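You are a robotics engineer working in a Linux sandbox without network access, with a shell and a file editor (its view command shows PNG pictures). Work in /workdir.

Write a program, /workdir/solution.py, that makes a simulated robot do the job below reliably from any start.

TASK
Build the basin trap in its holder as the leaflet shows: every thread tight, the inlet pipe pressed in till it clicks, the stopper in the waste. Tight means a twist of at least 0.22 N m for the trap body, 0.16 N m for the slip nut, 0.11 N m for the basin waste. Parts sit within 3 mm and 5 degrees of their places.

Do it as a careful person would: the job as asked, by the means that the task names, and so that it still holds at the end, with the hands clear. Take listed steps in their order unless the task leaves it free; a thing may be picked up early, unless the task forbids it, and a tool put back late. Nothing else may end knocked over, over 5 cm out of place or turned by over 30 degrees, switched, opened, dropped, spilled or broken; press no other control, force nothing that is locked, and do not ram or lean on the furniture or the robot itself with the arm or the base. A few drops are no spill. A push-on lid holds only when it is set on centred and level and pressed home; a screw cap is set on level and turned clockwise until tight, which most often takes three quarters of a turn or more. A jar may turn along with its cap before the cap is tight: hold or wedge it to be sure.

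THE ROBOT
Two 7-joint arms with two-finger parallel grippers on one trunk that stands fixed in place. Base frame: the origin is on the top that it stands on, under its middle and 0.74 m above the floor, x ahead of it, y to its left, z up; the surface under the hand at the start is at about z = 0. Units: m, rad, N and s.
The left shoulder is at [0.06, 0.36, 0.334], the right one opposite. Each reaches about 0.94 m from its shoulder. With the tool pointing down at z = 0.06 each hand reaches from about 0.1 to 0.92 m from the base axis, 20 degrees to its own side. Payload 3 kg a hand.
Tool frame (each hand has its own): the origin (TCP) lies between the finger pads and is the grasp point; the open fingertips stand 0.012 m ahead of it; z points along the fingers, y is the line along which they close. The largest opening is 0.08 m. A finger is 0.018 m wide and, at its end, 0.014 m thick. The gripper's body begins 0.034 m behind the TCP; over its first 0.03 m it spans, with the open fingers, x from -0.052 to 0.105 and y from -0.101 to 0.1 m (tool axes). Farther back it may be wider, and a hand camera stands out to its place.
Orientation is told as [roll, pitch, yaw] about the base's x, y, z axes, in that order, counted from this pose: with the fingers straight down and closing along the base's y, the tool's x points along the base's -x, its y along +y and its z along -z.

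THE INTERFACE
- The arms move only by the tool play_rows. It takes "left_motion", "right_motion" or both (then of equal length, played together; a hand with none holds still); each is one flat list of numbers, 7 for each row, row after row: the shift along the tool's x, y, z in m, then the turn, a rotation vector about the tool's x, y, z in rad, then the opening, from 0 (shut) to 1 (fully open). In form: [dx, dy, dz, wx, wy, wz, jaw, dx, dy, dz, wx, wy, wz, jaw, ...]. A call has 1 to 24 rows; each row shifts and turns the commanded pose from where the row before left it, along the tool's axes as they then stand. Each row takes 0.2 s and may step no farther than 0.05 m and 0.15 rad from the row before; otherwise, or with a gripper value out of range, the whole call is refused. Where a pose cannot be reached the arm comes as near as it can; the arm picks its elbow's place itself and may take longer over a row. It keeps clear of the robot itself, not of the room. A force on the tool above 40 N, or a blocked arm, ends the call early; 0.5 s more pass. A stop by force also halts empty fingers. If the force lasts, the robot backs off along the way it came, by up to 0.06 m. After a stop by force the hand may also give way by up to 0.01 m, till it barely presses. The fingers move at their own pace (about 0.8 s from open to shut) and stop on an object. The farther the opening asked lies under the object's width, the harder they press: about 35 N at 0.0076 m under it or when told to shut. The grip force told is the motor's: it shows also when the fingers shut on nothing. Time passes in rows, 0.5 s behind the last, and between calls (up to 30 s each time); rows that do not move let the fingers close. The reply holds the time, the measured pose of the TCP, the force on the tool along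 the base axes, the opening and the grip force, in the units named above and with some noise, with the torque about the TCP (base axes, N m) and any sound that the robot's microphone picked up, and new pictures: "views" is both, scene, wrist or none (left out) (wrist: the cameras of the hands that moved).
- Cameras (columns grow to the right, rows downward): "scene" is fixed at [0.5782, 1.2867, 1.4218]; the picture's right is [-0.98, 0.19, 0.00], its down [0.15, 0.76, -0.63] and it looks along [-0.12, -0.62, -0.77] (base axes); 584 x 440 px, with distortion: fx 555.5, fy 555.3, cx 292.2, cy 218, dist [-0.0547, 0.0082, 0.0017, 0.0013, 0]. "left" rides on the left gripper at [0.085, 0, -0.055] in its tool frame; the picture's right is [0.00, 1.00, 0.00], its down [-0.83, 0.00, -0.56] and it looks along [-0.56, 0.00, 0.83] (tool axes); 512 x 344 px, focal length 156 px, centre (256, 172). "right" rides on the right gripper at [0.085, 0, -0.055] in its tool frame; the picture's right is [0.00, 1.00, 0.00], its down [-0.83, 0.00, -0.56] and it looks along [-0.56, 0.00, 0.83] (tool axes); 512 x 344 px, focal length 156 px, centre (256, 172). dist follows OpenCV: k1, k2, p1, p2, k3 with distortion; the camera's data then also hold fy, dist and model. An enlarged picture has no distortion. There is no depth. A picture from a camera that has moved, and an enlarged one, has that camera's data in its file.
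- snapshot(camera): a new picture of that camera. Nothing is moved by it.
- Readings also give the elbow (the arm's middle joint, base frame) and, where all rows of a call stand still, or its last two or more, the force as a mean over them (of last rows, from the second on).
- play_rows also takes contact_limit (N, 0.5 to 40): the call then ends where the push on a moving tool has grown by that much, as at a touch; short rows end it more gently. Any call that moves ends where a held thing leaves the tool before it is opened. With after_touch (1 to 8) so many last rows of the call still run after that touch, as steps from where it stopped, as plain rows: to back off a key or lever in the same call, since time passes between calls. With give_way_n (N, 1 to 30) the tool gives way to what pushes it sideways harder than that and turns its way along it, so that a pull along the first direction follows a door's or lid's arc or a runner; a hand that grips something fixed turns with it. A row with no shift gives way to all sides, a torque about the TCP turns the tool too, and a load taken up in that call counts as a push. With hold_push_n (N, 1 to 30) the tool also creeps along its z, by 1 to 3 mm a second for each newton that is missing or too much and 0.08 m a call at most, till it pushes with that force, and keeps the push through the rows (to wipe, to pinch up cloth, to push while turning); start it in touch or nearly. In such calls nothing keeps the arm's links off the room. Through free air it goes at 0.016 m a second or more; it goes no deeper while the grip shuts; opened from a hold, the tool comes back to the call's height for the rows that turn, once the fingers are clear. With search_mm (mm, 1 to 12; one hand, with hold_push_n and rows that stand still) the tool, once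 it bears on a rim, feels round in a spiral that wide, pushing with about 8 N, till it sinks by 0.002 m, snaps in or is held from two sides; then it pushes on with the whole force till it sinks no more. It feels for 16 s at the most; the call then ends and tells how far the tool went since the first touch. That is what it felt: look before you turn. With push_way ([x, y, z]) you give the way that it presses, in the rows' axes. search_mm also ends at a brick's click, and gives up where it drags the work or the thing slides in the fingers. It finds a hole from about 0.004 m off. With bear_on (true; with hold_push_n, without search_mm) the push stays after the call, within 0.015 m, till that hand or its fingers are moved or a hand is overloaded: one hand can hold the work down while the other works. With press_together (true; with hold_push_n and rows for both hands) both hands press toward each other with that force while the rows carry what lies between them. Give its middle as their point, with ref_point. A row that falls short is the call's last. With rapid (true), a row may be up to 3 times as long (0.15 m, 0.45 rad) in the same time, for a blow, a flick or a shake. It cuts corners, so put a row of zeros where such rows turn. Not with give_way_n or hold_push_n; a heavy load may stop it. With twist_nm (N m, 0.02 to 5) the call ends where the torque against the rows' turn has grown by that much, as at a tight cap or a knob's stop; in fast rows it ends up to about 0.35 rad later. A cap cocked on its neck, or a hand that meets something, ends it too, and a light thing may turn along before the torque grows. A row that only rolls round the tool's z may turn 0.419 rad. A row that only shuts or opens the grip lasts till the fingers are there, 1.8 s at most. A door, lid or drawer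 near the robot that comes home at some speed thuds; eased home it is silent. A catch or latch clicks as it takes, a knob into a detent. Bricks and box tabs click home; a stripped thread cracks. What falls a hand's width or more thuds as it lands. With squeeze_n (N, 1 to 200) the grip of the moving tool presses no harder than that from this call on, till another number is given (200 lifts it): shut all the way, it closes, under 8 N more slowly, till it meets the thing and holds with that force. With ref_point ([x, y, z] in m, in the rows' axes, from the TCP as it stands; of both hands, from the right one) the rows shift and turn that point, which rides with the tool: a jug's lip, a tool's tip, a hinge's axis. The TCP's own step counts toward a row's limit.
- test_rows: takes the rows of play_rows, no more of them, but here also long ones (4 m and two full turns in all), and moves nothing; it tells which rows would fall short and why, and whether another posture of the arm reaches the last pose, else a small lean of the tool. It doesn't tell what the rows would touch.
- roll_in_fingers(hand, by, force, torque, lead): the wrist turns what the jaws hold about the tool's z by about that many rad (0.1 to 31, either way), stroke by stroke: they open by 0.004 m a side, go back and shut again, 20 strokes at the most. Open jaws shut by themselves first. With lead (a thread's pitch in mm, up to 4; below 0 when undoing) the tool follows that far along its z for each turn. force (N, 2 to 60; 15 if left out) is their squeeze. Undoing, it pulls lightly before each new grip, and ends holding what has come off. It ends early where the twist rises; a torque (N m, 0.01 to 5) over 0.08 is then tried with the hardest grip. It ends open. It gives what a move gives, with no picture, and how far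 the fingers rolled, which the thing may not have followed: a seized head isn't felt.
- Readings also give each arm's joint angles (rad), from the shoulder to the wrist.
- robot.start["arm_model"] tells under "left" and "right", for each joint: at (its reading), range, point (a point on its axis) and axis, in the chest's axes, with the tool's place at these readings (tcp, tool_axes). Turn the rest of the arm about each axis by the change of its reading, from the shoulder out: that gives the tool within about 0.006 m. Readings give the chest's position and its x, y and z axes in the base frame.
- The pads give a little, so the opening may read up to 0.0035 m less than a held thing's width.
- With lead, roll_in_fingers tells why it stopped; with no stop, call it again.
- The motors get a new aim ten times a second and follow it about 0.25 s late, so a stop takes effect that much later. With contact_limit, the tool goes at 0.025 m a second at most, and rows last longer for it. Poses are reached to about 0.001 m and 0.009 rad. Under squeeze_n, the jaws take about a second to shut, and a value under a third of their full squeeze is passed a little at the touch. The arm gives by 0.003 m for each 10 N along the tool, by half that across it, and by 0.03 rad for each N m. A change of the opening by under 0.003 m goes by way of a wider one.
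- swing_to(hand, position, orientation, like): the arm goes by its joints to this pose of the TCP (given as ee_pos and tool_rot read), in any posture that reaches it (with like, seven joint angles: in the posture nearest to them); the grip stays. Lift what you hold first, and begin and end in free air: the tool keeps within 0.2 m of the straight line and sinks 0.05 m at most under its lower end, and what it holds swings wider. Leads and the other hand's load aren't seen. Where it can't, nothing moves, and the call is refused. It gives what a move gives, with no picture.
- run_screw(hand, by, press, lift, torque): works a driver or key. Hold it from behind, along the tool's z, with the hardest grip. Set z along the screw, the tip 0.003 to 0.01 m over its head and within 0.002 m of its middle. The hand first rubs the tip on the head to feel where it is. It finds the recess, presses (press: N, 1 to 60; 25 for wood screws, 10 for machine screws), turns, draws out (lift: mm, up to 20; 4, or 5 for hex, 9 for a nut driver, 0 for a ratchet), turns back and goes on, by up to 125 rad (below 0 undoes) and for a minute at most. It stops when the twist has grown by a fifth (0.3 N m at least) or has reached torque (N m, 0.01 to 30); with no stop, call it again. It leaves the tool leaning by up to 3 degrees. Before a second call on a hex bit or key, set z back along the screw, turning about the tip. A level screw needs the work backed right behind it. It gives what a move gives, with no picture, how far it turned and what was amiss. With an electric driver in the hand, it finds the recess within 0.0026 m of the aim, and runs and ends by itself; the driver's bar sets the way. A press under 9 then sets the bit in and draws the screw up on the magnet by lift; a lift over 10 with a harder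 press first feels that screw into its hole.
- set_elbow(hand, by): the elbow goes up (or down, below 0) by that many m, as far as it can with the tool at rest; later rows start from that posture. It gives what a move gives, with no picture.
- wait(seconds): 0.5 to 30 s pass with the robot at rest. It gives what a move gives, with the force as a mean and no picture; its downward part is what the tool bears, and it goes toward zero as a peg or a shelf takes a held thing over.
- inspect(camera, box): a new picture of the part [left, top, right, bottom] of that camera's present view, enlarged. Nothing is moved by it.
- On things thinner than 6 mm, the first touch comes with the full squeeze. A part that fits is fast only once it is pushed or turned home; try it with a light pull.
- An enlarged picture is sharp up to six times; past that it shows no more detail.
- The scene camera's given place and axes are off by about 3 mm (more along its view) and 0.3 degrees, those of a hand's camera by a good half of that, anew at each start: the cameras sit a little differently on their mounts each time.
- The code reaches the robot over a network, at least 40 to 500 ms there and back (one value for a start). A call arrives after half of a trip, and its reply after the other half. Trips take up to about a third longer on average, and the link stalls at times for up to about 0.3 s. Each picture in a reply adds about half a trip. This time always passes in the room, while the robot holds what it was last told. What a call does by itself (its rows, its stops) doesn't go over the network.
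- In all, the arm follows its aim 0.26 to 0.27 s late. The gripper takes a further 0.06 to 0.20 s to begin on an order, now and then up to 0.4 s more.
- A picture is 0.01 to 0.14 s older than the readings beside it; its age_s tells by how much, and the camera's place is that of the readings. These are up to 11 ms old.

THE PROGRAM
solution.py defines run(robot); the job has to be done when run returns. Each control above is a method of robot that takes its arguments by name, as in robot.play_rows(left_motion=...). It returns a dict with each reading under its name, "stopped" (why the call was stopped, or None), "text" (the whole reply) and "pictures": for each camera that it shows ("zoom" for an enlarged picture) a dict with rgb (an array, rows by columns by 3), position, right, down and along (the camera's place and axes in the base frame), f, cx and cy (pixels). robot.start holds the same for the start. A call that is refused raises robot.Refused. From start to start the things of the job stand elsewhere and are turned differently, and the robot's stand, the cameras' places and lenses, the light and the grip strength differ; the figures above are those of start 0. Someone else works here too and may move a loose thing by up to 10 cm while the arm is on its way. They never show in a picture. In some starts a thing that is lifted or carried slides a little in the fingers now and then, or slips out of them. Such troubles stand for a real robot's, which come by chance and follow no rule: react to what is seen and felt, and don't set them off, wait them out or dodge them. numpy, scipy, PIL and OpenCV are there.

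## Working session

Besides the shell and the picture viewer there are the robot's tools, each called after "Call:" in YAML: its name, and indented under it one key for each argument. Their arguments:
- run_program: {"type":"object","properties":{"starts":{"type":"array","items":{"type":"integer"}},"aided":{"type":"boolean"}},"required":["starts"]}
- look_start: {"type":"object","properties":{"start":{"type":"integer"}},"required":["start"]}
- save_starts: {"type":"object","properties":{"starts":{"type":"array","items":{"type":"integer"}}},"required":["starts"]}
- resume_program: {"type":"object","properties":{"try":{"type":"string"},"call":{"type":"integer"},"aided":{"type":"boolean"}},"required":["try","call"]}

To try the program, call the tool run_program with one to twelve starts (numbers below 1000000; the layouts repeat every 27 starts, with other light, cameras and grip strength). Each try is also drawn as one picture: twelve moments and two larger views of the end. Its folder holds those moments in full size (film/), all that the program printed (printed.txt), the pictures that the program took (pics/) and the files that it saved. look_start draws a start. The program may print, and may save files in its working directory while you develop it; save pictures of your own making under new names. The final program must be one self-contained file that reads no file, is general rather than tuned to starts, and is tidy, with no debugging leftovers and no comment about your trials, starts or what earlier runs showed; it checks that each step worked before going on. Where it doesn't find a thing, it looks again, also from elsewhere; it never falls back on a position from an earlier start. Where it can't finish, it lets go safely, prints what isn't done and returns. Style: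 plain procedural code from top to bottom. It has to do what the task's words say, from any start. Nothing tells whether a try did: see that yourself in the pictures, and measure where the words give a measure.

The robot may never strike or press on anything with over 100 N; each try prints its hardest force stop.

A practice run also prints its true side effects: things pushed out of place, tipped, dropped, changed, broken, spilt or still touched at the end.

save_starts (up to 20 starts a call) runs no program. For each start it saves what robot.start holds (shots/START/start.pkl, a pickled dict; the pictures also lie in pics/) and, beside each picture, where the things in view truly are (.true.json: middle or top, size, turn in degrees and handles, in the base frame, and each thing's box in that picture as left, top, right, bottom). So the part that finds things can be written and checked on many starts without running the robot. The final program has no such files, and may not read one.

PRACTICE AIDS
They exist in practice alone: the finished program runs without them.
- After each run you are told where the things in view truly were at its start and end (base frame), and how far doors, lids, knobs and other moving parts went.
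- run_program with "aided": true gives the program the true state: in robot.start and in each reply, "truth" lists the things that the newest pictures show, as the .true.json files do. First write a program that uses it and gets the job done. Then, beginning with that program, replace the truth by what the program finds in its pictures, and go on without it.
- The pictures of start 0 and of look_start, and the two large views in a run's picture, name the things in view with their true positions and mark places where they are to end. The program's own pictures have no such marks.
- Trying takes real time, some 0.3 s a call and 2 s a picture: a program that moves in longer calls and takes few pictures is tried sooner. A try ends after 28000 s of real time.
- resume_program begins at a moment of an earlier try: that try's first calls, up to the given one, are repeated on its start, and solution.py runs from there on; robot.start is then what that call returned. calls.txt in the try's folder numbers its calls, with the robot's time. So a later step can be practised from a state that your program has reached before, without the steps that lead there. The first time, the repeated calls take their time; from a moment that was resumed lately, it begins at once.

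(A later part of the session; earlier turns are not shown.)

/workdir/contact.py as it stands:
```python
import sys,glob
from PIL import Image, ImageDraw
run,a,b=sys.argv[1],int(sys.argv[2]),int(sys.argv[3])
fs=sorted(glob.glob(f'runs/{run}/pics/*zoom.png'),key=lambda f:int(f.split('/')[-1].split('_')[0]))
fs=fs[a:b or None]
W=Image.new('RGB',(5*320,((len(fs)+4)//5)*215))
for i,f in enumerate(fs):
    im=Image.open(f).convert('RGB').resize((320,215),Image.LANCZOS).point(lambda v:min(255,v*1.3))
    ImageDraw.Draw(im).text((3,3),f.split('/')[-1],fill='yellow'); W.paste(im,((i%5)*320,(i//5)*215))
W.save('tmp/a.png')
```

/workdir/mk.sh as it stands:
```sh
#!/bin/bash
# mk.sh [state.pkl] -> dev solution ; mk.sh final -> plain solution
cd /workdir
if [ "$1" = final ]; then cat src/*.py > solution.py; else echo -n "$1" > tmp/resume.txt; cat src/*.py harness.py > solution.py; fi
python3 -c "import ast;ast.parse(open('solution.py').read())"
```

View /workdir/tmp/a.png

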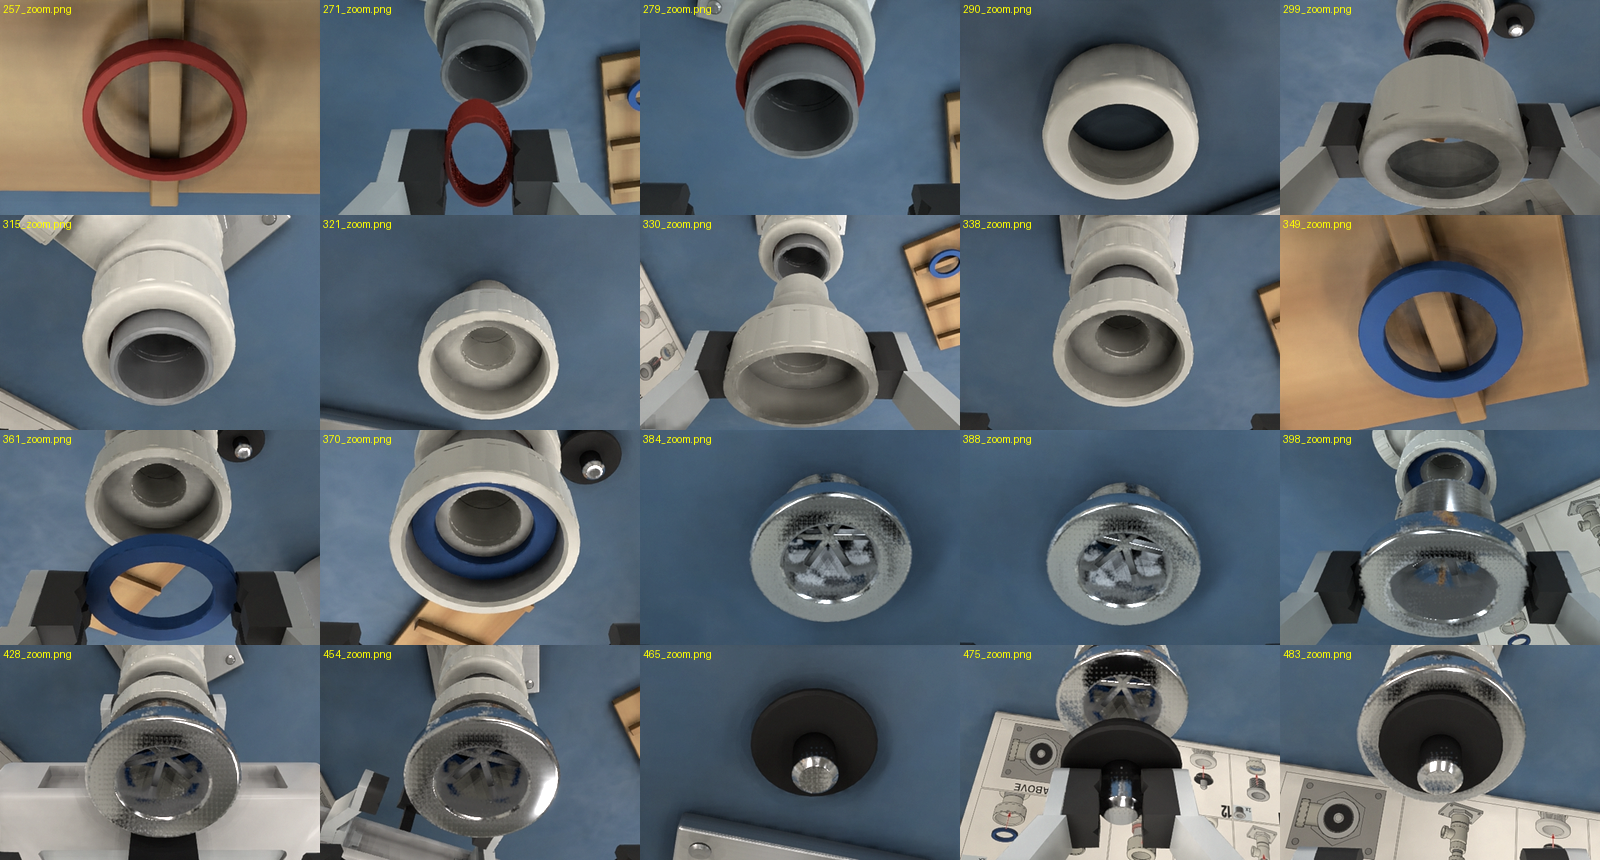

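View /workdir/tmp/b.png

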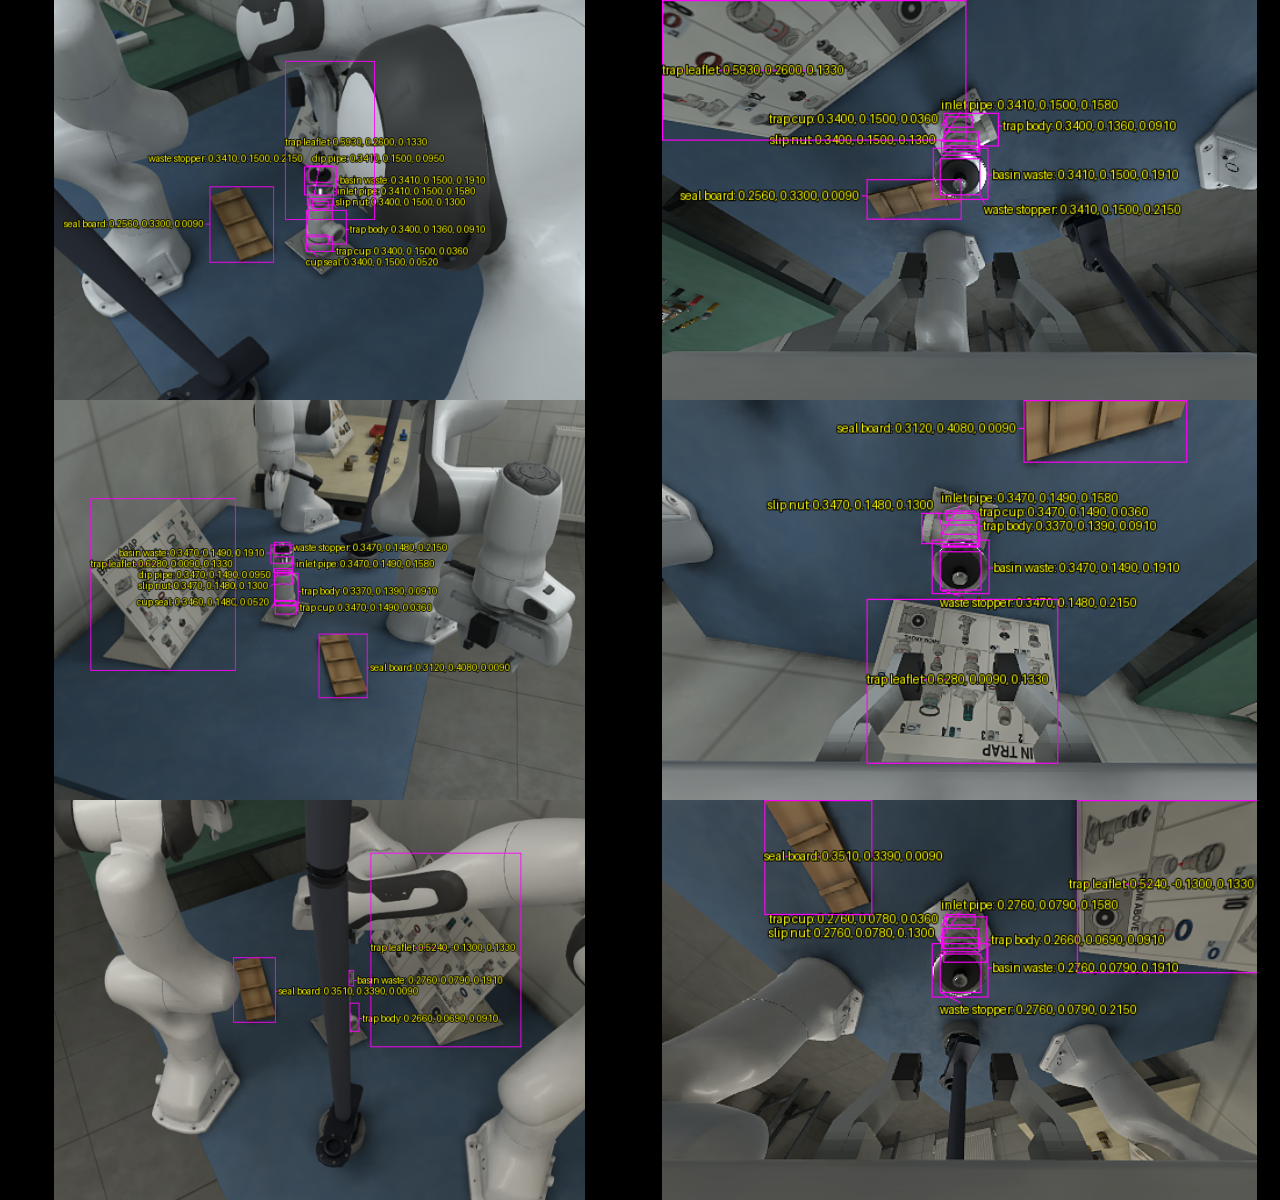

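Call:
run_program:
  starts: [1001,1002,1003,1004,1005,1006]

```text
start 1001: the program ran to its end; ended at 822 s after 443 calls; force stops 0; side effects: none; picture: runs/050_start1001/film.png
truly, at the start (base frame, m): trap cup middle [0.419, 0.173, 0.026], turned 87.0 degrees; hair catcher middle [0.482, 0.262, 0.026], turned -72.0 degrees; cup seal middle [0.441, 0.442, 0.02], turned -137.0 degrees; dip pipe middle [0.188, -0.152, 0.055], turned -128.0 degrees; neck seal middle [0.386, 0.39, 0.021], turned -137.0 degrees; waste washer middle [0.335, 0.342, 0.02], turned -137.0 degrees; waste stopper middle [0.383, 0.018, 0.014], turned -104.0 degrees; trap body middle [0.69, 0.285, 0.037], turned -121.0 degrees; slip nut middle [0.201, 0.17, 0.012], turned -109.0 degrees; inlet pipe middle [0.081, 0.208, 0.024], turned -18.0 degrees; basin waste middle [0.238, 0.019, 0.019], turned 123.0 degrees; trap leaflet middle [0.583, -0.05, 0.133], turned -122.0 degrees; seal board middle [0.39, 0.394, 0.009], turned -137.0 degrees
truly, at the end (base frame, m): trap cup middle [0.312, 0.113, 0.036], turned 105.0 degrees; hair catcher middle [0.312, 0.112, 0.049], turned -68.0 degrees; cup seal middle [0.312, 0.112, 0.052], turned 156.0 degrees; dip pipe middle [0.312, 0.112, 0.095], turned -153.0 degrees; neck seal middle [0.312, 0.112, 0.134], turned 79.0 degrees; waste washer middle [0.312, 0.112, 0.171], turned 82.0 degrees; waste stopper middle [0.312, 0.112, 0.215], turned -74.0 degrees; trap body middle [0.303, 0.103, 0.091], turned -133.0 degrees; slip nut middle [0.312, 0.113, 0.13], turned -159.0 degrees; inlet pipe middle [0.312, 0.112, 0.158], turned 19.0 degrees; basin waste middle [0.312, 0.112, 0.191], turned 142.0 degrees; trap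 leaflet middle [0.583, -0.05, 0.133], turned -122.0 degrees; seal board middle [0.39, 0.394, 0.009], turned -137.0 degrees
Done: trap cup
Done: hair catcher
Done: cup seal
Done: trap body
Done: dip pipe
Done: neck seal
Done: slip nut
Done: inlet pipe
Done: waste washer
Done: basin waste
Done: waste stopper

start 1002: the program ran to its end; ended at 805 s after 383 calls; force stops 0; side effects: none; picture: runs/050_start1002/film.png
truly, at the start (base frame, m): trap cup middle [0.375, 0.379, 0.026], turned 75.0 degrees; hair catcher middle [0.28, -0.08, 0.026], turned -2.0 degrees; cup seal middle [0.229, 0.319, 0.02], turned -99.0 degrees; dip pipe middle [0.419, -0.225, 0.055], turned 41.0 degrees; neck seal middle [0.217, 0.245, 0.021], turned -99.0 degrees; waste washer middle [0.206, 0.175, 0.02], turned -99.0 degrees; waste stopper middle [0.192, -0.103, 0.014], turned -123.0 degrees; trap body middle [0.364, 0.264, 0.037], turned 117.0 degrees; slip nut middle [0.371, 0.144, 0.012], turned 45.0 degrees; inlet pipe middle [0.162, 0.082, 0.024], turned -11.0 degrees; basin waste middle [0.362, -0.109, 0.019], turned -15.0 degrees; trap leaflet middle [0.622, 0.081, 0.133], turned -83.0 degrees; seal board middle [0.217, 0.249, 0.009], turned -99.0 degrees
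truly, at the end (base frame, m): trap cup middle [0.34, 0.05, 0.036], turned 29.0 degrees; hair catcher middle [0.34, 0.05, 0.049], turned 7.0 degrees; cup seal middle [0.34, 0.049, 0.052], turned -167.0 degrees; dip pipe middle [0.341, 0.05, 0.095], turned 71.0 degrees; neck seal middle [0.341, 0.05, 0.134], turned -144.0 degrees; waste washer middle [0.34, 0.049, 0.171], turned -140.0 degrees; waste stopper middle [0.341, 0.05, 0.215], turned -93.0 degrees; trap body middle [0.34, 0.037, 0.091], turned -93.0 degrees; slip nut middle [0.34, 0.05, 0.13], turned 83.0 degrees; inlet pipe middle [0.341, 0.05, 0.158], turned -49.0 degrees; basin waste middle [0.341, 0.05, 0.191], turned -158.0 degrees; trap leaflet middle [0.622, 0.081, 0.133], turned -83.0 degrees; seal board middle [0.217, 0.25, 0.009], turned -99.0 degrees
Done: trap cup
Done: hair catcher
Done: cup seal
Done: trap body
Done: dip pipe
Done: neck seal
Done: slip nut
Done: inlet pipe
Done: waste washer
Done: basin waste
Done: waste stopper

start 1003: the program ran to its end; ended at 814 s after 428 calls; force stops 0; side effects: none; picture: runs/050_start1003/film.png
truly, at the start (base frame, m): trap cup middle [0.421, 0.163, 0.026], turned 29.0 degrees; hair catcher middle [0.435, 0.345, 0.026], turned 145.0 degrees; cup seal middle [0.308, 0.361, 0.02], turned -91.0 degrees; dip pipe middle [0.476, -0.216, 0.055], turned 15.0 degrees; neck seal middle [0.307, 0.286, 0.021], turned -91.0 degrees; waste washer middle [0.306, 0.216, 0.02], turned -91.0 degrees; waste stopper middle [0.191, -0.164, 0.014], turned 73.0 degrees; trap body middle [0.449, 0.491, 0.037], turned 88.0 degrees; slip nut middle [0.289, -0.073, 0.012], turned -95.0 degrees; inlet pipe middle [0.327, -0.167, 0.024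], turned -111.0 degrees; basin waste middle [0.184, -0.037, 0.019], turned -168.0 degrees; trap leaflet middle [0.648, 0.13, 0.133], turned -110.0 degrees; seal board middle [0.307, 0.291, 0.009], turned -91.0 degrees
truly, at the end (base frame, m): trap cup middle [0.34, 0.05, 0.036], turned 28.0 degrees; hair catcher middle [0.341, 0.05, 0.049], turned 115.0 degrees; cup seal middle [0.339, 0.05, 0.052], turned -62.0 degrees; dip pipe middle [0.34, 0.05, 0.095], turned -101.0 degrees; neck seal middle [0.341, 0.05, 0.134], turned 108.0 degrees; waste washer middle [0.341, 0.051, 0.171], turned 177.0 degrees; waste stopper middle [0.34, 0.05, 0.215], turned 132.0 degrees; trap body middle [0.339, 0.037, 0.091], turned -95.0 degrees; slip nut middle [0.34, 0.05, 0.13], turned 90.0 degrees; inlet pipe middle [0.34, 0.05, 0.158], turned -174.0 degrees; basin waste middle [0.34, 0.05, 0.191], turned 22.0 degrees; trap leaflet middle [0.648, 0.13, 0.133], turned -110.0 degrees; seal board middle [0.307, 0.291, 0.009], turned -91.0 degrees
Done: trap cup
Done: hair catcher
Done: cup seal
Done: trap body
Done: dip pipe
Done: neck seal
Done: slip nut
Done: inlet pipe
Done: waste washer
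Done: basin waste
Done: waste stopper

start 1004: the program ran to its end; ended at 775 s after 422 calls; force stops 0; side effects: none; picture: runs/050_start1004/film.png
truly, at the start (base frame, m): trap cup middle [0.597, 0.412, 0.026], turned 160.0 degrees; hair catcher middle [0.536, 0.291, 0.026], turned -125.0 degrees; cup seal middle [0.401, 0.365, 0.02], turned -149.0 degrees; dip pipe middle [0.197, -0.088, 0.055], turned 58.0 degrees; neck seal middle [0.337, 0.326, 0.021], turned -149.0 degrees; waste washer middle [0.277, 0.29, 0.02], turned -149.0 degrees; waste stopper middle [0.34, 0.002, 0.014], turned 39.0 degrees; trap body middle [0.449, 0.461, 0.037], turned -47.0 degrees; slip nut middle [0.176, 0.015, 0.012], turned 56.0 degrees; inlet pipe middle [0.131, 0.192, 0.024], turned 72.0 degrees; basin waste middle [0.17, -0.207, 0.019], turned -135.0 degrees; trap leaflet middle [0.558, -0.024, 0.133], turned -141.0 degrees; seal board middle [0.341, 0.329, 0.009], turned -149.0 degrees
truly, at the end (base frame, m): trap cup middle [0.346, 0.149, 0.036], turned 165.0 degrees; hair catcher middle [0.347, 0.149, 0.049], turned -146.0 degrees; cup seal middle [0.347, 0.149, 0.052], turned 178.0 degrees; dip pipe middle [0.346, 0.15, 0.095], turned -32.0 degrees; neck seal middle [0.346, 0.15, 0.134], turned 136.0 degrees; waste washer middle [0.347, 0.15, 0.171], turned 119.0 degrees; waste stopper middle [0.347, 0.149, 0.215], turned 51.0 degrees; trap body middle [0.337, 0.139, 0.091], turned -131.0 degrees; slip nut middle [0.346, 0.149, 0.13], turned 174.0 degrees; inlet pipe middle [0.346, 0.15, 0.158], turned -61.0 degrees; basin waste middle [0.346, 0.15, 0.191], turned 15.0 degrees; trap leaflet middle [0.558, -0.024, 0.133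], turned -141.0 degrees; seal board middle [0.341, 0.329, 0.009], turned -149.0 degrees
Done: trap cup
Done: hair catcher
Done: cup seal
Done: trap body
Done: dip pipe
Done: neck seal
Done: slip nut
Done: inlet pipe
Done: waste washer
Done: basin waste
Done: waste stopper

start 1005: the program ran to its end; ended at 827 s after 444 calls; force stops 0; side effects: none; picture: runs/050_start1005/film.png
truly, at the start (base frame, m): trap cup middle [0.455, 0.194, 0.026], turned 44.0 degrees; hair catcher middle [0.086, 0.241, 0.026], turned -72.0 degrees; cup seal middle [0.317, 0.426, 0.02], turned -105.0 degrees; dip pipe middle [0.289, -0.094, 0.055], turned 32.0 degrees; neck seal middle [0.299, 0.354, 0.021], turned -105.0 degrees; waste washer middle [0.281, 0.286, 0.02], turned -105.0 degrees; waste stopper middle [0.34, 0.03, 0.014], turned 95.0 degrees; trap body middle [0.431, 0.561, 0.037], turned 75.0 degrees; slip nut middle [0.185, 0.174, 0.012], turned -122.0 degrees; inlet pipe middle [0.473, 0.009, 0.024], turned 90.0 degrees; basin waste middle [0.107, 0.078, 0.019], turned -122.0 degrees; seal board middle [0.3, 0.358, 0.009], turned -105.0 degrees
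truly, at the end (base frame, m): trap cup middle [0.34, 0.15, 0.036], turned 30.0 degrees; hair catcher middle [0.341, 0.149, 0.049], turned -101.0 degrees; cup seal middle [0.341, 0.149, 0.052], turned -167.0 degrees; dip pipe middle [0.341, 0.149, 0.095], turned 72.0 degrees; neck seal middle [0.341, 0.15, 0.134], turned -166.0 degrees; waste washer middle [0.342, 0.149, 0.171], turned -92.0 degrees; waste stopper middle [0.34, 0.149, 0.215], turned 110.0 degrees; trap body middle [0.341, 0.136, 0.091], turned -89.0 degrees; slip nut middle [0.34, 0.15, 0.13], turned -35.0 degrees; inlet pipe middle [0.341, 0.149, 0.158], turned 88.0 degrees; basin waste middle [0.341, 0.149, 0.191], turned -70.0 degrees; seal board middle [0.3, 0.358, 0.009], turned -105.0 degrees; trap leaflet middle [0.651, 0.222, 0.133], turned -81.0 degrees
Done: trap cup
Done: hair catcher
Done: cup seal
Done: trap body
Done: dip pipe
Done: neck seal
Done: slip nut
Done: inlet pipe
Done: waste washer
Done: basin waste
Done: waste stopper

start 1006: the program ran to its end; ended at 997 s after 479 calls; force stops 0; side effects: none; picture: runs/050_start1006/film.png
truly, at the start (base frame, m): trap cup middle [0.453, 0.268, 0.026], turned 17.0 degrees; hair catcher middle [0.49, 0.189, 0.026], turned 115.0 degrees; cup seal middle [0.347, 0.428, 0.02], turned -101.0 degrees; dip pipe middle [0.23, -0.009, 0.055], turned -59.0 degrees; neck seal middle [0.333, 0.354, 0.021], turned -101.0 degrees; waste washer middle [0.319, 0.286, 0.02], turned -101.0 degrees; waste stopper middle [0.142, 0.028, 0.014], turned 102.0 degrees; trap body middle [0.63, 0.425, 0.037], turned 12.0 degrees; slip nut middle [0.32, 0.01, 0.012], turned -40.0 degrees; inlet pipe middle [0.077, 0.086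, 0.024], turned 12.0 degrees; basin waste middle [0.252, 0.125, 0.019], turned 20.0 degrees; trap leaflet middle [0.469, -0.117, 0.133], turned -125.0 degrees; seal board middle [0.334, 0.359, 0.009], turned -101.0 degrees
truly, at the end (base frame, m): trap cup middle [0.346, 0.149, 0.036], turned -16.0 degrees; hair catcher middle [0.345, 0.15, 0.049], turned 83.0 degrees; cup seal middle [0.347, 0.149, 0.052], turned -110.0 degrees; dip pipe middle [0.345, 0.149, 0.095], turned 100.0 degrees; waste stopper middle [0.345, 0.148, 0.215], turned 102.0 degrees; trap body middle [0.338, 0.139, 0.091], turned -130.0 degrees; slip nut middle [0.346, 0.149, 0.13], turned 150.0 degrees; inlet pipe middle [0.345, 0.149, 0.158], turned 42.0 degrees; basin waste middle [0.345, 0.149, 0.191], turned 108.0 degrees; seal board middle [0.334, 0.359, 0.009], turned -101.0 degrees; trap leaflet middle [0.469, -0.117, 0.133], turned -125.0 degrees
Done: trap cup
Done: hair catcher
Trying again: the cup seal slipped from the fingers
Done: cup seal
Done: trap body
Done: dip pipe
Done: neck seal
Done: slip nut
Trying again: the inlet pipe is stopped above the table
Trying again: the inlet pipe is stopped above the table
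Done: inlet pipe
Done: waste washer
Done: basin waste
Done: waste stopper
```

```bash
cd /workdir; python3 contact.py 050_start1006 -30 0; cat runs/050_start1006/printed.txt | head -20
```

```text
Done: trap cup
Done: hair catcher
Trying again: the cup seal slipped from the fingers
Done: cup seal
Done: trap body
Done: dip pipe
Done: neck seal
Done: slip nut
Trying again: the inlet pipe is stopped above the table
Trying again: the inlet pipe is stopped above the table
Done: inlet pipe
Done: waste washer
Done: basin waste
Done: waste stopper
```

View /workdir/tmp/a.png

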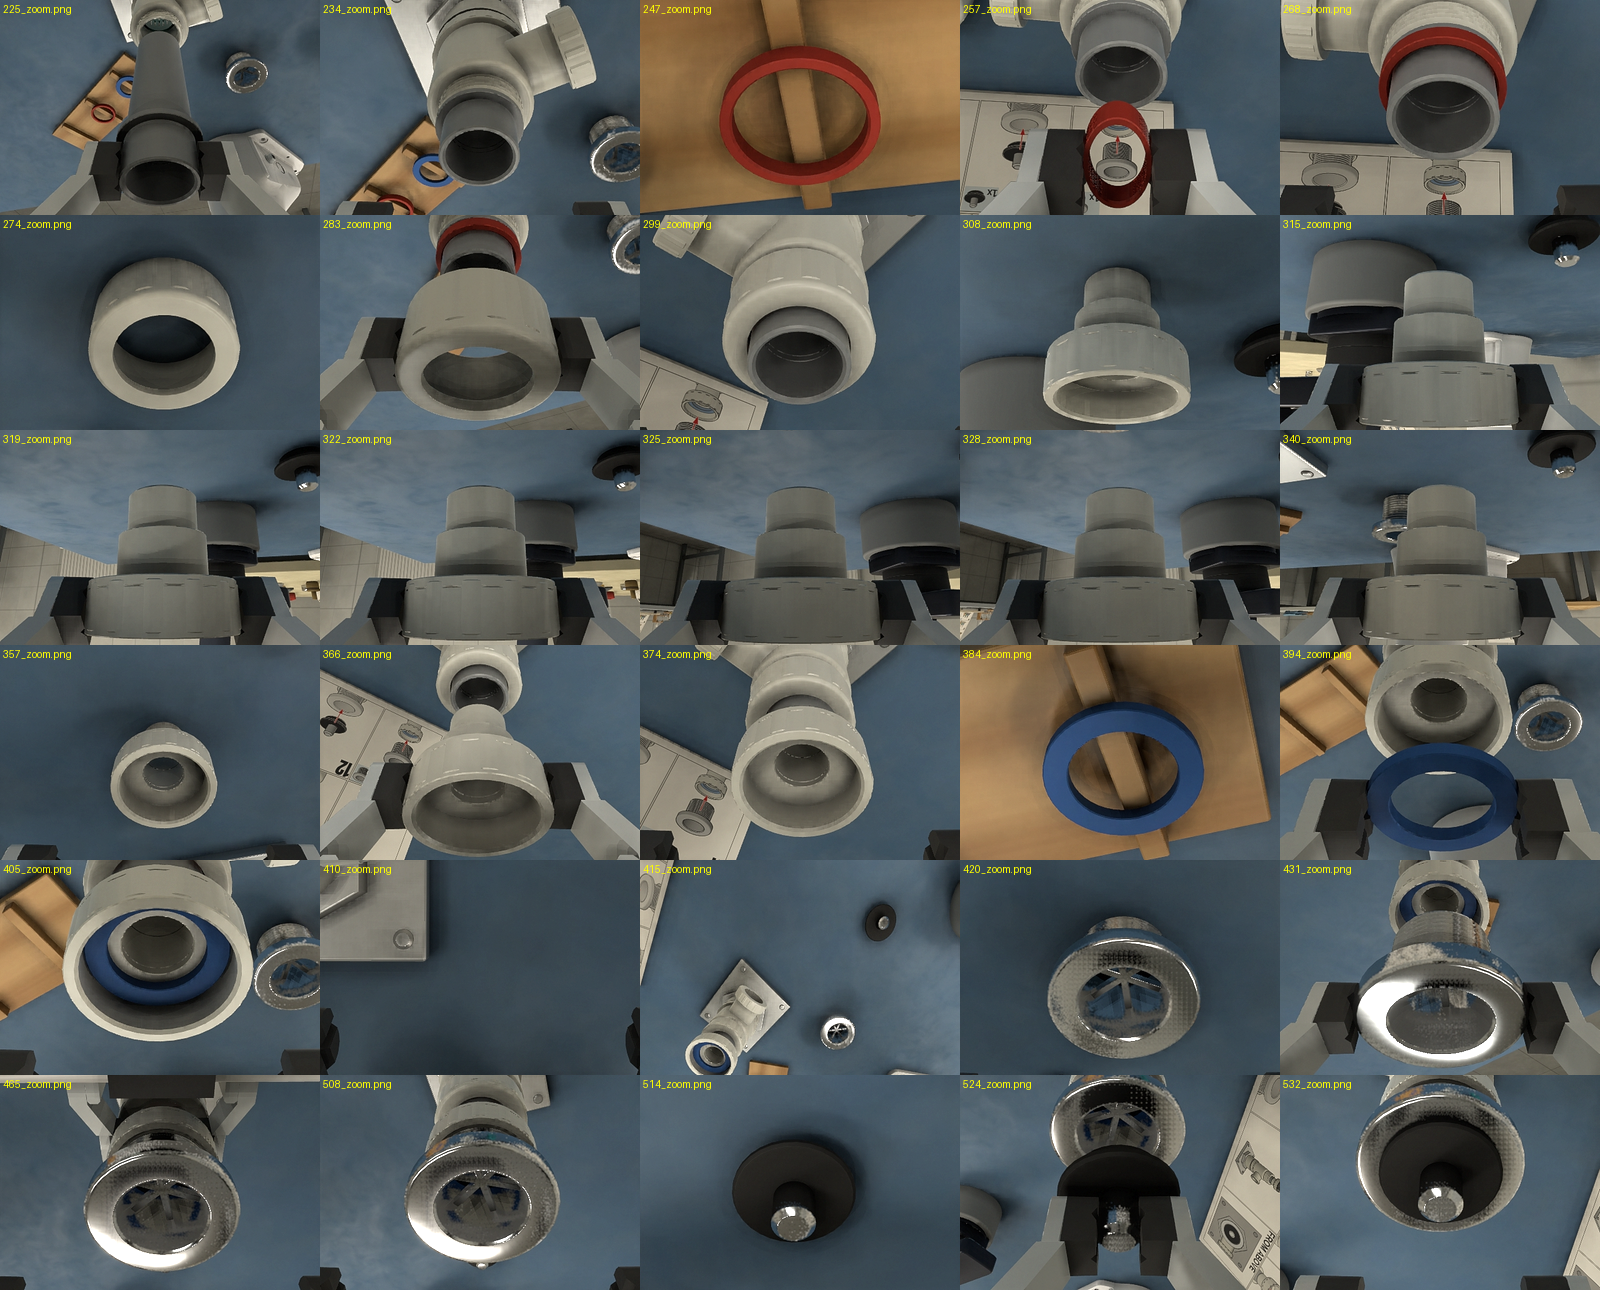

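View /workdir/runs/050_start1006/film.png

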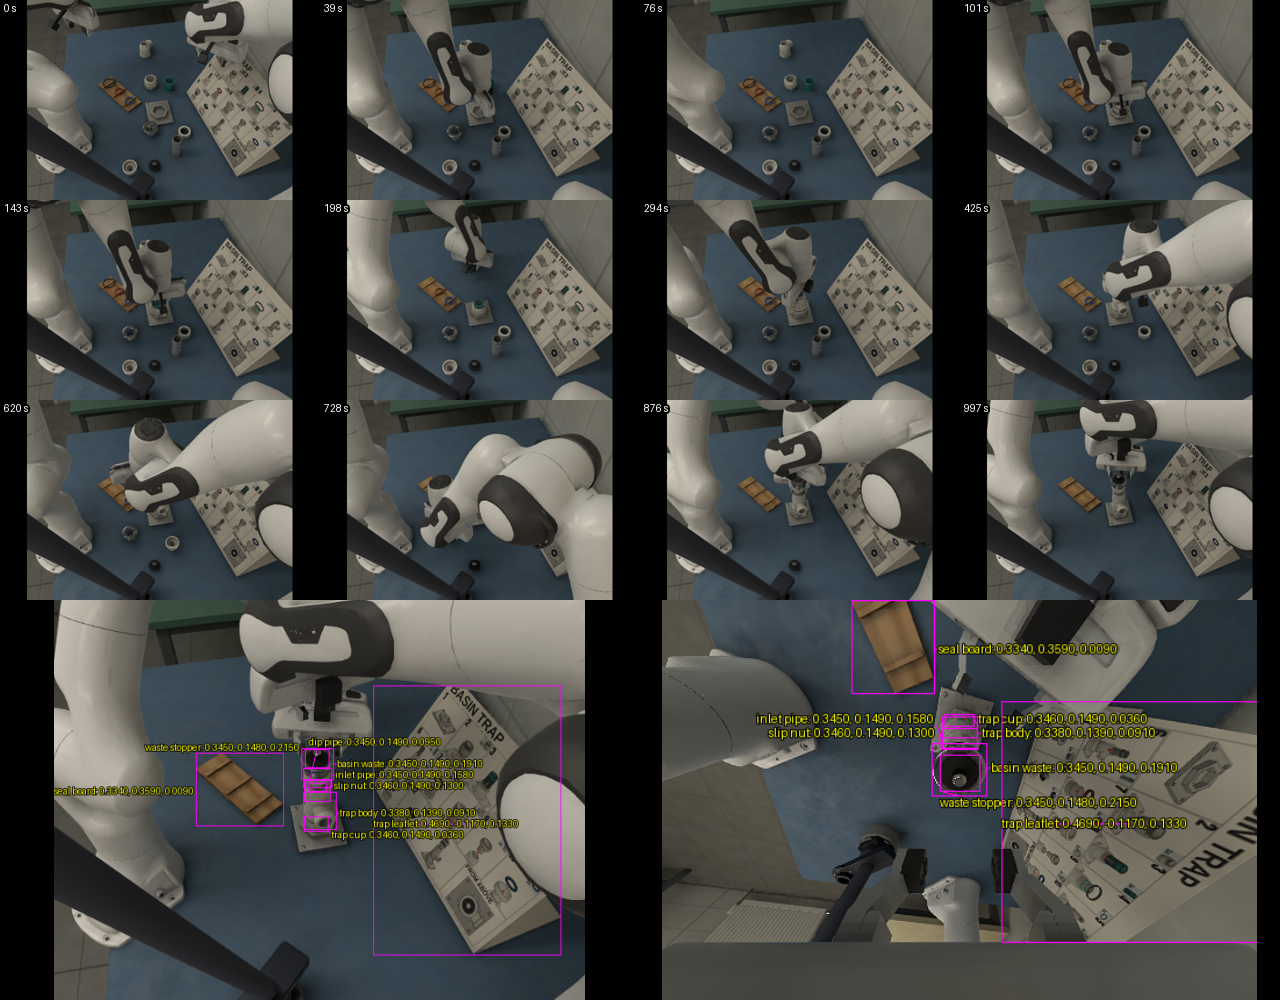

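```bash
cd /workdir; cat tmp/probe.txt; ls tmp/exp.py 2>/dev/null; ./mk.sh; tail -2 solution.py
```

```text
none
    pickle.dump(dict(views=H['views'], arm=S['arm'], lens=S['lens']), open('views.pkl', 'wb'))
    _print('calls', H['n'], 'time', S['now']['time'])
```

Call:
run_program:
  starts: [1006,1007,1008,1009,1010,1011,1012,1013]
  aided: true

```text
start 1006: the program ran to its end; ended at 1078 s after 522 calls; force stops 0; side effects: none; picture: runs/051_start1006/film.png
truly, at the start (base frame, m): trap cup middle [0.453, 0.268, 0.026], turned 17.0 degrees; hair catcher middle [0.49, 0.189, 0.026], turned 115.0 degrees; cup seal middle [0.347, 0.428, 0.02], turned -101.0 degrees; dip pipe middle [0.23, -0.009, 0.055], turned -59.0 degrees; neck seal middle [0.333, 0.354, 0.021], turned -101.0 degrees; waste washer middle [0.319, 0.286, 0.02], turned -101.0 degrees; waste stopper middle [0.142, 0.028, 0.014], turned 102.0 degrees; trap body middle [0.63, 0.425, 0.037], turned 12.0 degrees; slip nut middle [0.32, 0.01, 0.012], turned -40.0 degrees; inlet pipe middle [0.077, 0.086, 0.024], turned 12.0 degrees; basin waste middle [0.252, 0.125, 0.019], turned 20.0 degrees; trap leaflet middle [0.469, -0.117, 0.133], turned -125.0 degrees; seal board middle [0.334, 0.359, 0.009], turned -101.0 degrees
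truly, at the end (base frame, m): trap cup middle [0.347, 0.149, 0.036], turned -16.0 degrees; hair catcher middle [0.346, 0.148, 0.049], turned 101.0 degrees; cup seal middle [0.346, 0.149, 0.052], turned -172.0 degrees; dip pipe middle [0.347, 0.149, 0.095], turned 80.0 degrees; neck seal middle [0.347, 0.149, 0.134], turned 36.0 degrees; waste washer middle [0.347, 0.149, 0.171], turned 10.0 degrees; waste stopper middle [0.347, 0.148, 0.215], turned 79.0 degrees; trap body middle [0.338, 0.139, 0.091], turned -131.0 degrees; slip nut middle [0.347, 0.149, 0.13], turned 127.0 degrees; inlet pipe middle [0.347, 0.149, 0.158], turned 51.0 degrees; basin waste middle [0.347, 0.149, 0.191], turned 104.0 degrees; trap leaflet middle [0.469, -0.117, 0.133], turned -125.0 degrees; seal board middle [0.334, 0.359, 0.009], turned -101.0 degrees
[461] Trying again: the waste stopper slipped from the fingers
calls 522 time 1077.7

start 1007: the program ran to its end; ended at 928 s after 420 calls; force stops 0; side effects: none; picture: runs/051_start1007/film.png
truly, at the start (base frame, m): trap cup middle [0.485, 0.229, 0.026], turned 99.0 degrees; hair catcher middle [0.465, 0.363, 0.026], turned -43.0 degrees; cup seal middle [0.359, 0.47, 0.02], turned -121.0 degrees; dip pipe middle [0.383, 0.082, 0.055], turned -124.0 degrees; neck seal middle [0.32, 0.406, 0.021], turned -121.0 degrees; waste washer middle [0.285, 0.346, 0.02], turned -121.0 degrees; waste stopper middle [0.302, 0.024, 0.014], turned -65.0 degrees; trap body middle [0.635, 0.285, 0.037], turned 133.0 degrees; slip nut middle [0.266, 0.208, 0.012], turned 150.0 degrees; inlet pipe middle [0.219, -0.035, 0.024], turned -16.0 degrees; basin waste middle [0.167, 0.145, 0.019], turned -156.0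 degrees; trap leaflet middle [0.541, -0.049, 0.133], turned -147.0 degrees; seal board middle [0.323, 0.41, 0.009], turned -121.0 degrees
truly, at the end (base frame, m): trap cup middle [0.346, 0.149, 0.036], turned -77.0 degrees; hair catcher middle [0.347, 0.149, 0.049], turned -133.0 degrees; cup seal middle [0.346, 0.148, 0.052], turned 92.0 degrees; dip pipe middle [0.346, 0.148, 0.095], turned 150.0 degrees; neck seal middle [0.346, 0.149, 0.134], turned -29.0 degrees; waste washer middle [0.346, 0.148, 0.171], turned 167.0 degrees; waste stopper middle [0.346, 0.148, 0.215], turned -35.0 degrees; trap body middle [0.337, 0.139, 0.091], turned -135.0 degrees; slip nut middle [0.346, 0.149, 0.13], turned 26.0 degrees; inlet pipe middle [0.346, 0.148, 0.158], turned -152.0 degrees; basin waste middle [0.346, 0.148, 0.191], turned -81.0 degrees; trap leaflet middle [0.541, -0.049, 0.133], turned -147.0 degrees; seal board middle [0.323, 0.41, 0.009], turned -121.0 degrees
calls 420 time 928.0

start 1008: the program ran to its end; ended at 1037 s after 522 calls; force stops 0; side effects: none; picture: runs/051_start1008/film.png
truly, at the start (base frame, m): trap cup middle [0.197, 0.065, 0.026], turned -43.0 degrees; hair catcher middle [0.34, 0.501, 0.026], turned -18.0 degrees; cup seal middle [0.306, 0.32, 0.02], turned -80.0 degrees; dip pipe middle [0.325, -0.125, 0.055], turned -84.0 degrees; neck seal middle [0.319, 0.246, 0.021], turned -80.0 degrees; waste washer middle [0.33, 0.177, 0.02], turned -80.0 degrees; waste stopper middle [0.164, 0.227, 0.014], turned 78.0 degrees; trap body middle [0.481, 0.302, 0.037], turned 80.0 degrees; slip nut middle [0.456, -0.071, 0.012], turned 53.0 degrees; inlet pipe middle [0.453, -0.199, 0.024], turned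 -72.0 degrees; basin waste middle [0.173, -0.106, 0.019], turned -32.0 degrees; trap leaflet middle [0.627, -0.031, 0.133], turned -97.0 degrees; seal board middle [0.318, 0.25, 0.009], turned -80.0 degrees
truly, at the end (base frame, m): trap cup middle [0.34, 0.05, 0.036], turned 29.0 degrees; cup seal middle [0.34, 0.051, 0.052], turned 9.0 degrees; dip pipe middle [0.339, 0.051, 0.095], turned -5.0 degrees; waste stopper middle [0.339, 0.051, 0.215], turned 33.0 degrees; trap body middle [0.339, 0.037, 0.091], turned -94.0 degrees; slip nut middle [0.34, 0.05, 0.13], turned -95.0 degrees; inlet pipe middle [0.339, 0.051, 0.158], turned 59.0 degrees; basin waste middle [0.339, 0.051, 0.191], turned -33.0 degrees; seal board middle [0.318, 0.25, 0.009], turned -80.0 degrees; trap leaflet middle [0.627, -0.031, 0.133], turned -97.0 degrees
[107] Trying again: the cup seal slipped from the fingers
[357] Trying again: the basin waste slipped from the fingers
calls 522 time 1036.5

start 1009: the program ran to its end; ended at 1097 s after 542 calls; force stops 0; side effects: none; picture: runs/051_start1009/film.png
truly, at the start (base frame, m): trap cup middle [0.682, 0.281, 0.026], turned -124.0 degrees; hair catcher middle [0.282, 0.339, 0.026], turned 56.0 degrees; cup seal middle [0.534, 0.36, 0.02], turned -138.0 degrees; dip pipe middle [0.151, 0.183, 0.055], turned 118.0 degrees; neck seal middle [0.477, 0.311, 0.021], turned -138.0 degrees; waste washer middle [0.425, 0.264, 0.02], turned -138.0 degrees; waste stopper middle [0.211, -0.19, 0.014], turned -22.0 degrees; trap body middle [0.349, 0.514, 0.037], turned 37.0 degrees; slip nut middle [0.164, -0.044, 0.012], turned -4.0 degrees; inlet pipe middle [0.251, 0.08, 0.024], turned -143.0 degrees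; basin waste middle [0.438, 0.084, 0.019], turned -113.0 degrees; trap leaflet middle [0.564, -0.011, 0.133], turned -136.0 degrees; seal board middle [0.481, 0.314, 0.009], turned -138.0 degrees
truly, at the end (base frame, m): trap cup middle [0.347, 0.148, 0.036], turned 164.0 degrees; dip pipe middle [0.347, 0.148, 0.095], turned -133.0 degrees; neck seal middle [0.347, 0.148, 0.134], turned -52.0 degrees; waste washer middle [0.347, 0.148, 0.171], turned -20.0 degrees; waste stopper middle [0.348, 0.148, 0.215], turned 37.0 degrees; trap body middle [0.338, 0.138, 0.091], turned -131.0 degrees; slip nut middle [0.347, 0.148, 0.13], turned -127.0 degrees; inlet pipe middle [0.347, 0.148, 0.158], turned 17.0 degrees; basin waste middle [0.347, 0.148, 0.191], turned 3.0 degrees; trap leaflet middle [0.564, -0.011, 0.133], turned -136.0 degrees; seal board middle [0.481, 0.314, 0.009], turned -138.0 degrees
[247] Trying again: the slip nut slipped from the fingers
[365] Trying again: the basin waste slipped from the fingers
calls 542 time 1097.0

start 1010: the program ran to its end; ended at 855 s after 462 calls; force stops 0; side effects: none; picture: runs/051_start1010/film.png
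truly, at the start (base frame, m): trap cup middle [0.44, 0.274, 0.026], turned 58.0 degrees; hair catcher middle [0.22, 0.03, 0.026], turned -132.0 degrees; cup seal middle [0.251, 0.351, 0.02], turned -115.0 degrees; dip pipe middle [0.335, -0.198, 0.055], turned -12.0 degrees; neck seal middle [0.219, 0.283, 0.021], turned -115.0 degrees; waste washer middle [0.189, 0.22, 0.02], turned -115.0 degrees; waste stopper middle [0.143, 0.08, 0.014], turned -83.0 degrees; trap body middle [0.283, 0.477, 0.037], turned 167.0 degrees; slip nut middle [0.461, 0.065, 0.012], turned -40.0 degrees; inlet pipe middle [0.321, -0.094, 0.024], turned -92.0 degrees; basin waste middle [0.174, -0.138, 0.019], turned 33.0 degrees; trap leaflet middle [0.662, 0.056, 0.133], turned -85.0 degrees; seal board middle [0.221, 0.288, 0.009], turned -115.0 degrees
truly, at the end (base frame, m): trap cup middle [0.34, 0.05, 0.036], turned -31.0 degrees; hair catcher middle [0.341, 0.049, 0.049], turned -115.0 degrees; cup seal middle [0.341, 0.05, 0.052], turned -176.0 degrees; dip pipe middle [0.341, 0.05, 0.095], turned -177.0 degrees; neck seal middle [0.341, 0.05, 0.134], turned -11.0 degrees; waste washer middle [0.341, 0.049, 0.171], turned 35.0 degrees; waste stopper middle [0.341, 0.049, 0.215], turned -98.0 degrees; trap body middle [0.341, 0.037, 0.091], turned -87.0 degrees; slip nut middle [0.34, 0.05, 0.13], turned 43.0 degrees; inlet pipe middle [0.341, 0.05, 0.158], turned 65.0 degrees; basin waste middle [0.341, 0.05, 0.191], turned -52.0 degrees; trap leaflet middle [0.662, 0.056, 0.133], turned -85.0 degrees; seal board middle [0.221, 0.287, 0.009], turned -115.0 degrees
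calls 462 time 854.7

start 1011: the program ran to its end; ended at 1031 s after 448 calls; force stops 0; side effects: none; picture: runs/051_start1011/film.png
truly, at the start (base frame, m): trap cup middle [0.599, 0.159, 0.026], turned 37.0 degrees; hair catcher middle [0.394, 0.096, 0.026], turned 41.0 degrees; cup seal middle [0.389, 0.411, 0.02], turned -104.0 degrees; dip pipe middle [0.061, -0.123, 0.055], turned -34.0 degrees; neck seal middle [0.371, 0.338, 0.021], turned -104.0 degrees; waste washer middle [0.354, 0.27, 0.02], turned -104.0 degrees; trap body middle [0.458, 0.184, 0.037], turned 117.0 degrees; inlet pipe middle [0.18, -0.098, 0.024], turned -121.0 degrees; basin waste middle [0.272, -0.07, 0.019], turned 21.0 degrees; trap leaflet middle [0.49, -0.166, 0.133], turned -149.0 degrees; seal board middle [0.372, 0.343, 0.009], turned -104.0 degrees
truly, at the end (base frame, m): trap cup middle [0.276, 0.078, 0.036], turned 44.0 degrees; hair catcher middle [0.276, 0.077, 0.049], turned 37.0 degrees; cup seal middle [0.276, 0.077, 0.052], turned 151.0 degrees; neck seal middle [0.277, 0.078, 0.134], turned 134.0 degrees; waste washer middle [0.277, 0.078, 0.171], turned 154.0 degrees; waste stopper middle [0.277, 0.078, 0.215], turned 35.0 degrees; trap body middle [0.266, 0.069, 0.091], turned -137.0 degrees; slip nut middle [0.276, 0.078, 0.13], turned -100.0 degrees; inlet pipe middle [0.277, 0.078, 0.158], turned 168.0 degrees; basin waste middle [0.277, 0.078, 0.191], turned 145.0 degrees; trap leaflet middle [0.49, -0.166, 0.133], turned -149.0 degrees; seal board middle [0.372, 0.343, 0.009], turned -104.0 degrees
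calls 448 time 1030.8

start 1012: the program ran to its end; ended at 904 s after 494 calls; force stops 0; side effects: none; picture: runs/051_start1012/film.png
truly, at the start (base frame, m): trap cup middle [0.378, 0.525, 0.026], turned 140.0 degrees; hair catcher middle [0.278, 0.378, 0.026], turned 174.0 degrees; cup seal middle [0.551, 0.381, 0.02], turned -147.0 degrees; dip pipe middle [0.202, 0.024, 0.055], turned 37.0 degrees; neck seal middle [0.488, 0.341, 0.021], turned -147.0 degrees; waste washer middle [0.429, 0.303, 0.02], turned -147.0 degrees; waste stopper middle [0.285, 0.227, 0.014], turned 27.0 degrees; trap body middle [0.428, 0.053, 0.037], turned -125.0 degrees; slip nut middle [0.19, -0.072, 0.012], turned -178.0 degrees; inlet pipe middle [-0.015, -0.098, 0.024], turned 36.0 degrees; basin waste middle [0.189, 0.142, 0.019], turned -12.0 degrees; trap leaflet middle [0.521, -0.136, 0.133], turned -147.0 degrees; seal board middle [0.493, 0.344, 0.009], turned -147.0 degrees
truly, at the end (base frame, m): trap cup middle [0.346, 0.148, 0.036], turned 104.0 degrees; hair catcher middle [0.346, 0.149, 0.049], turned -157.0 degrees; cup seal middle [0.346, 0.149, 0.052], turned -163.0 degrees; dip pipe middle [0.347, 0.148, 0.095], turned 31.0 degrees; neck seal middle [0.346, 0.147, 0.134], turned -124.0 degrees; waste washer middle [0.347, 0.147, 0.171], turned -103.0 degrees; waste stopper middle [0.347, 0.148, 0.215], turned 42.0 degrees; trap body middle [0.337, 0.139, 0.091], turned -135.0 degrees; slip nut middle [0.346, 0.148, 0.13], turned 99.0 degrees; inlet pipe middle [0.347, 0.148, 0.158], turned 96.0 degrees; basin waste middle [0.347, 0.148, 0.191], turned -58.0 degrees; seal board middle [0.493, 0.343, 0.009], turned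 -147.0 degrees; trap leaflet middle [0.521, -0.136, 0.133], turned -147.0 degrees
[270] Trying again: no free way for the left arm
[287] Trying again: no free way for the left arm
calls 494 time 903.9

start 1013: the program ran to its end; ended at 838 s after 440 calls; force stops 0; side effects: none; picture: runs/051_start1013/film.png
truly, at the start (base frame, m): trap cup middle [0.424, 0.145, 0.026], turned 77.0 degrees; hair catcher middle [0.548, 0.194, 0.026], turned -17.0 degrees; cup seal middle [0.346, 0.357, 0.02], turned -125.0 degrees; dip pipe middle [0.26, -0.097, 0.055], turned 163.0 degrees; neck seal middle [0.304, 0.295, 0.021], turned -125.0 degrees; waste washer middle [0.264, 0.238, 0.02], turned -125.0 degrees; waste stopper middle [0.097, 0.029, 0.014], turned 111.0 degrees; trap body middle [0.466, 0.278, 0.037], turned 157.0 degrees; slip nut middle [0.336, -0.033, 0.012], turned 70.0 degrees; inlet pipe middle [0.174, 0.189, 0.024], turned -61.0 degrees; basin waste middle [0.181, -0.008, 0.019], turned -28.0 degrees; trap leaflet middle [0.57, -0.098, 0.133], turned -132.0 degrees; seal board middle [0.306, 0.299, 0.009], turned -125.0 degrees
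truly, at the end (base frame, m): trap cup middle [0.276, 0.078, 0.036], turned 105.0 degrees; hair catcher middle [0.276, 0.078, 0.049], turned -60.0 degrees; cup seal middle [0.276, 0.079, 0.052], turned -61.0 degrees; dip pipe middle [0.277, 0.079, 0.095], turned -88.0 degrees; neck seal middle [0.276, 0.079, 0.134], turned -59.0 degrees; waste washer middle [0.277, 0.079, 0.171], turned 35.0 degrees; waste stopper middle [0.277, 0.078, 0.215], turned -7.0 degrees; trap body middle [0.267, 0.069, 0.091], turned -134.0 degrees; slip nut middle [0.276, 0.078, 0.13], turned -114.0 degrees; inlet pipe middle [0.277, 0.079, 0.158], turned 63.0 degrees; basin waste middle [0.277, 0.079, 0.191], turned -144.0 degrees; seal board middle [0.306, 0.299, 0.009], turned -125.0 degrees; trap leaflet middle [0.57, -0.098, 0.133], turned -132.0 degrees
calls 440 time 838.0
```

```bash
cd /workdir; cp tmp/final_048.py solution.py
```

```text
(no output)
```

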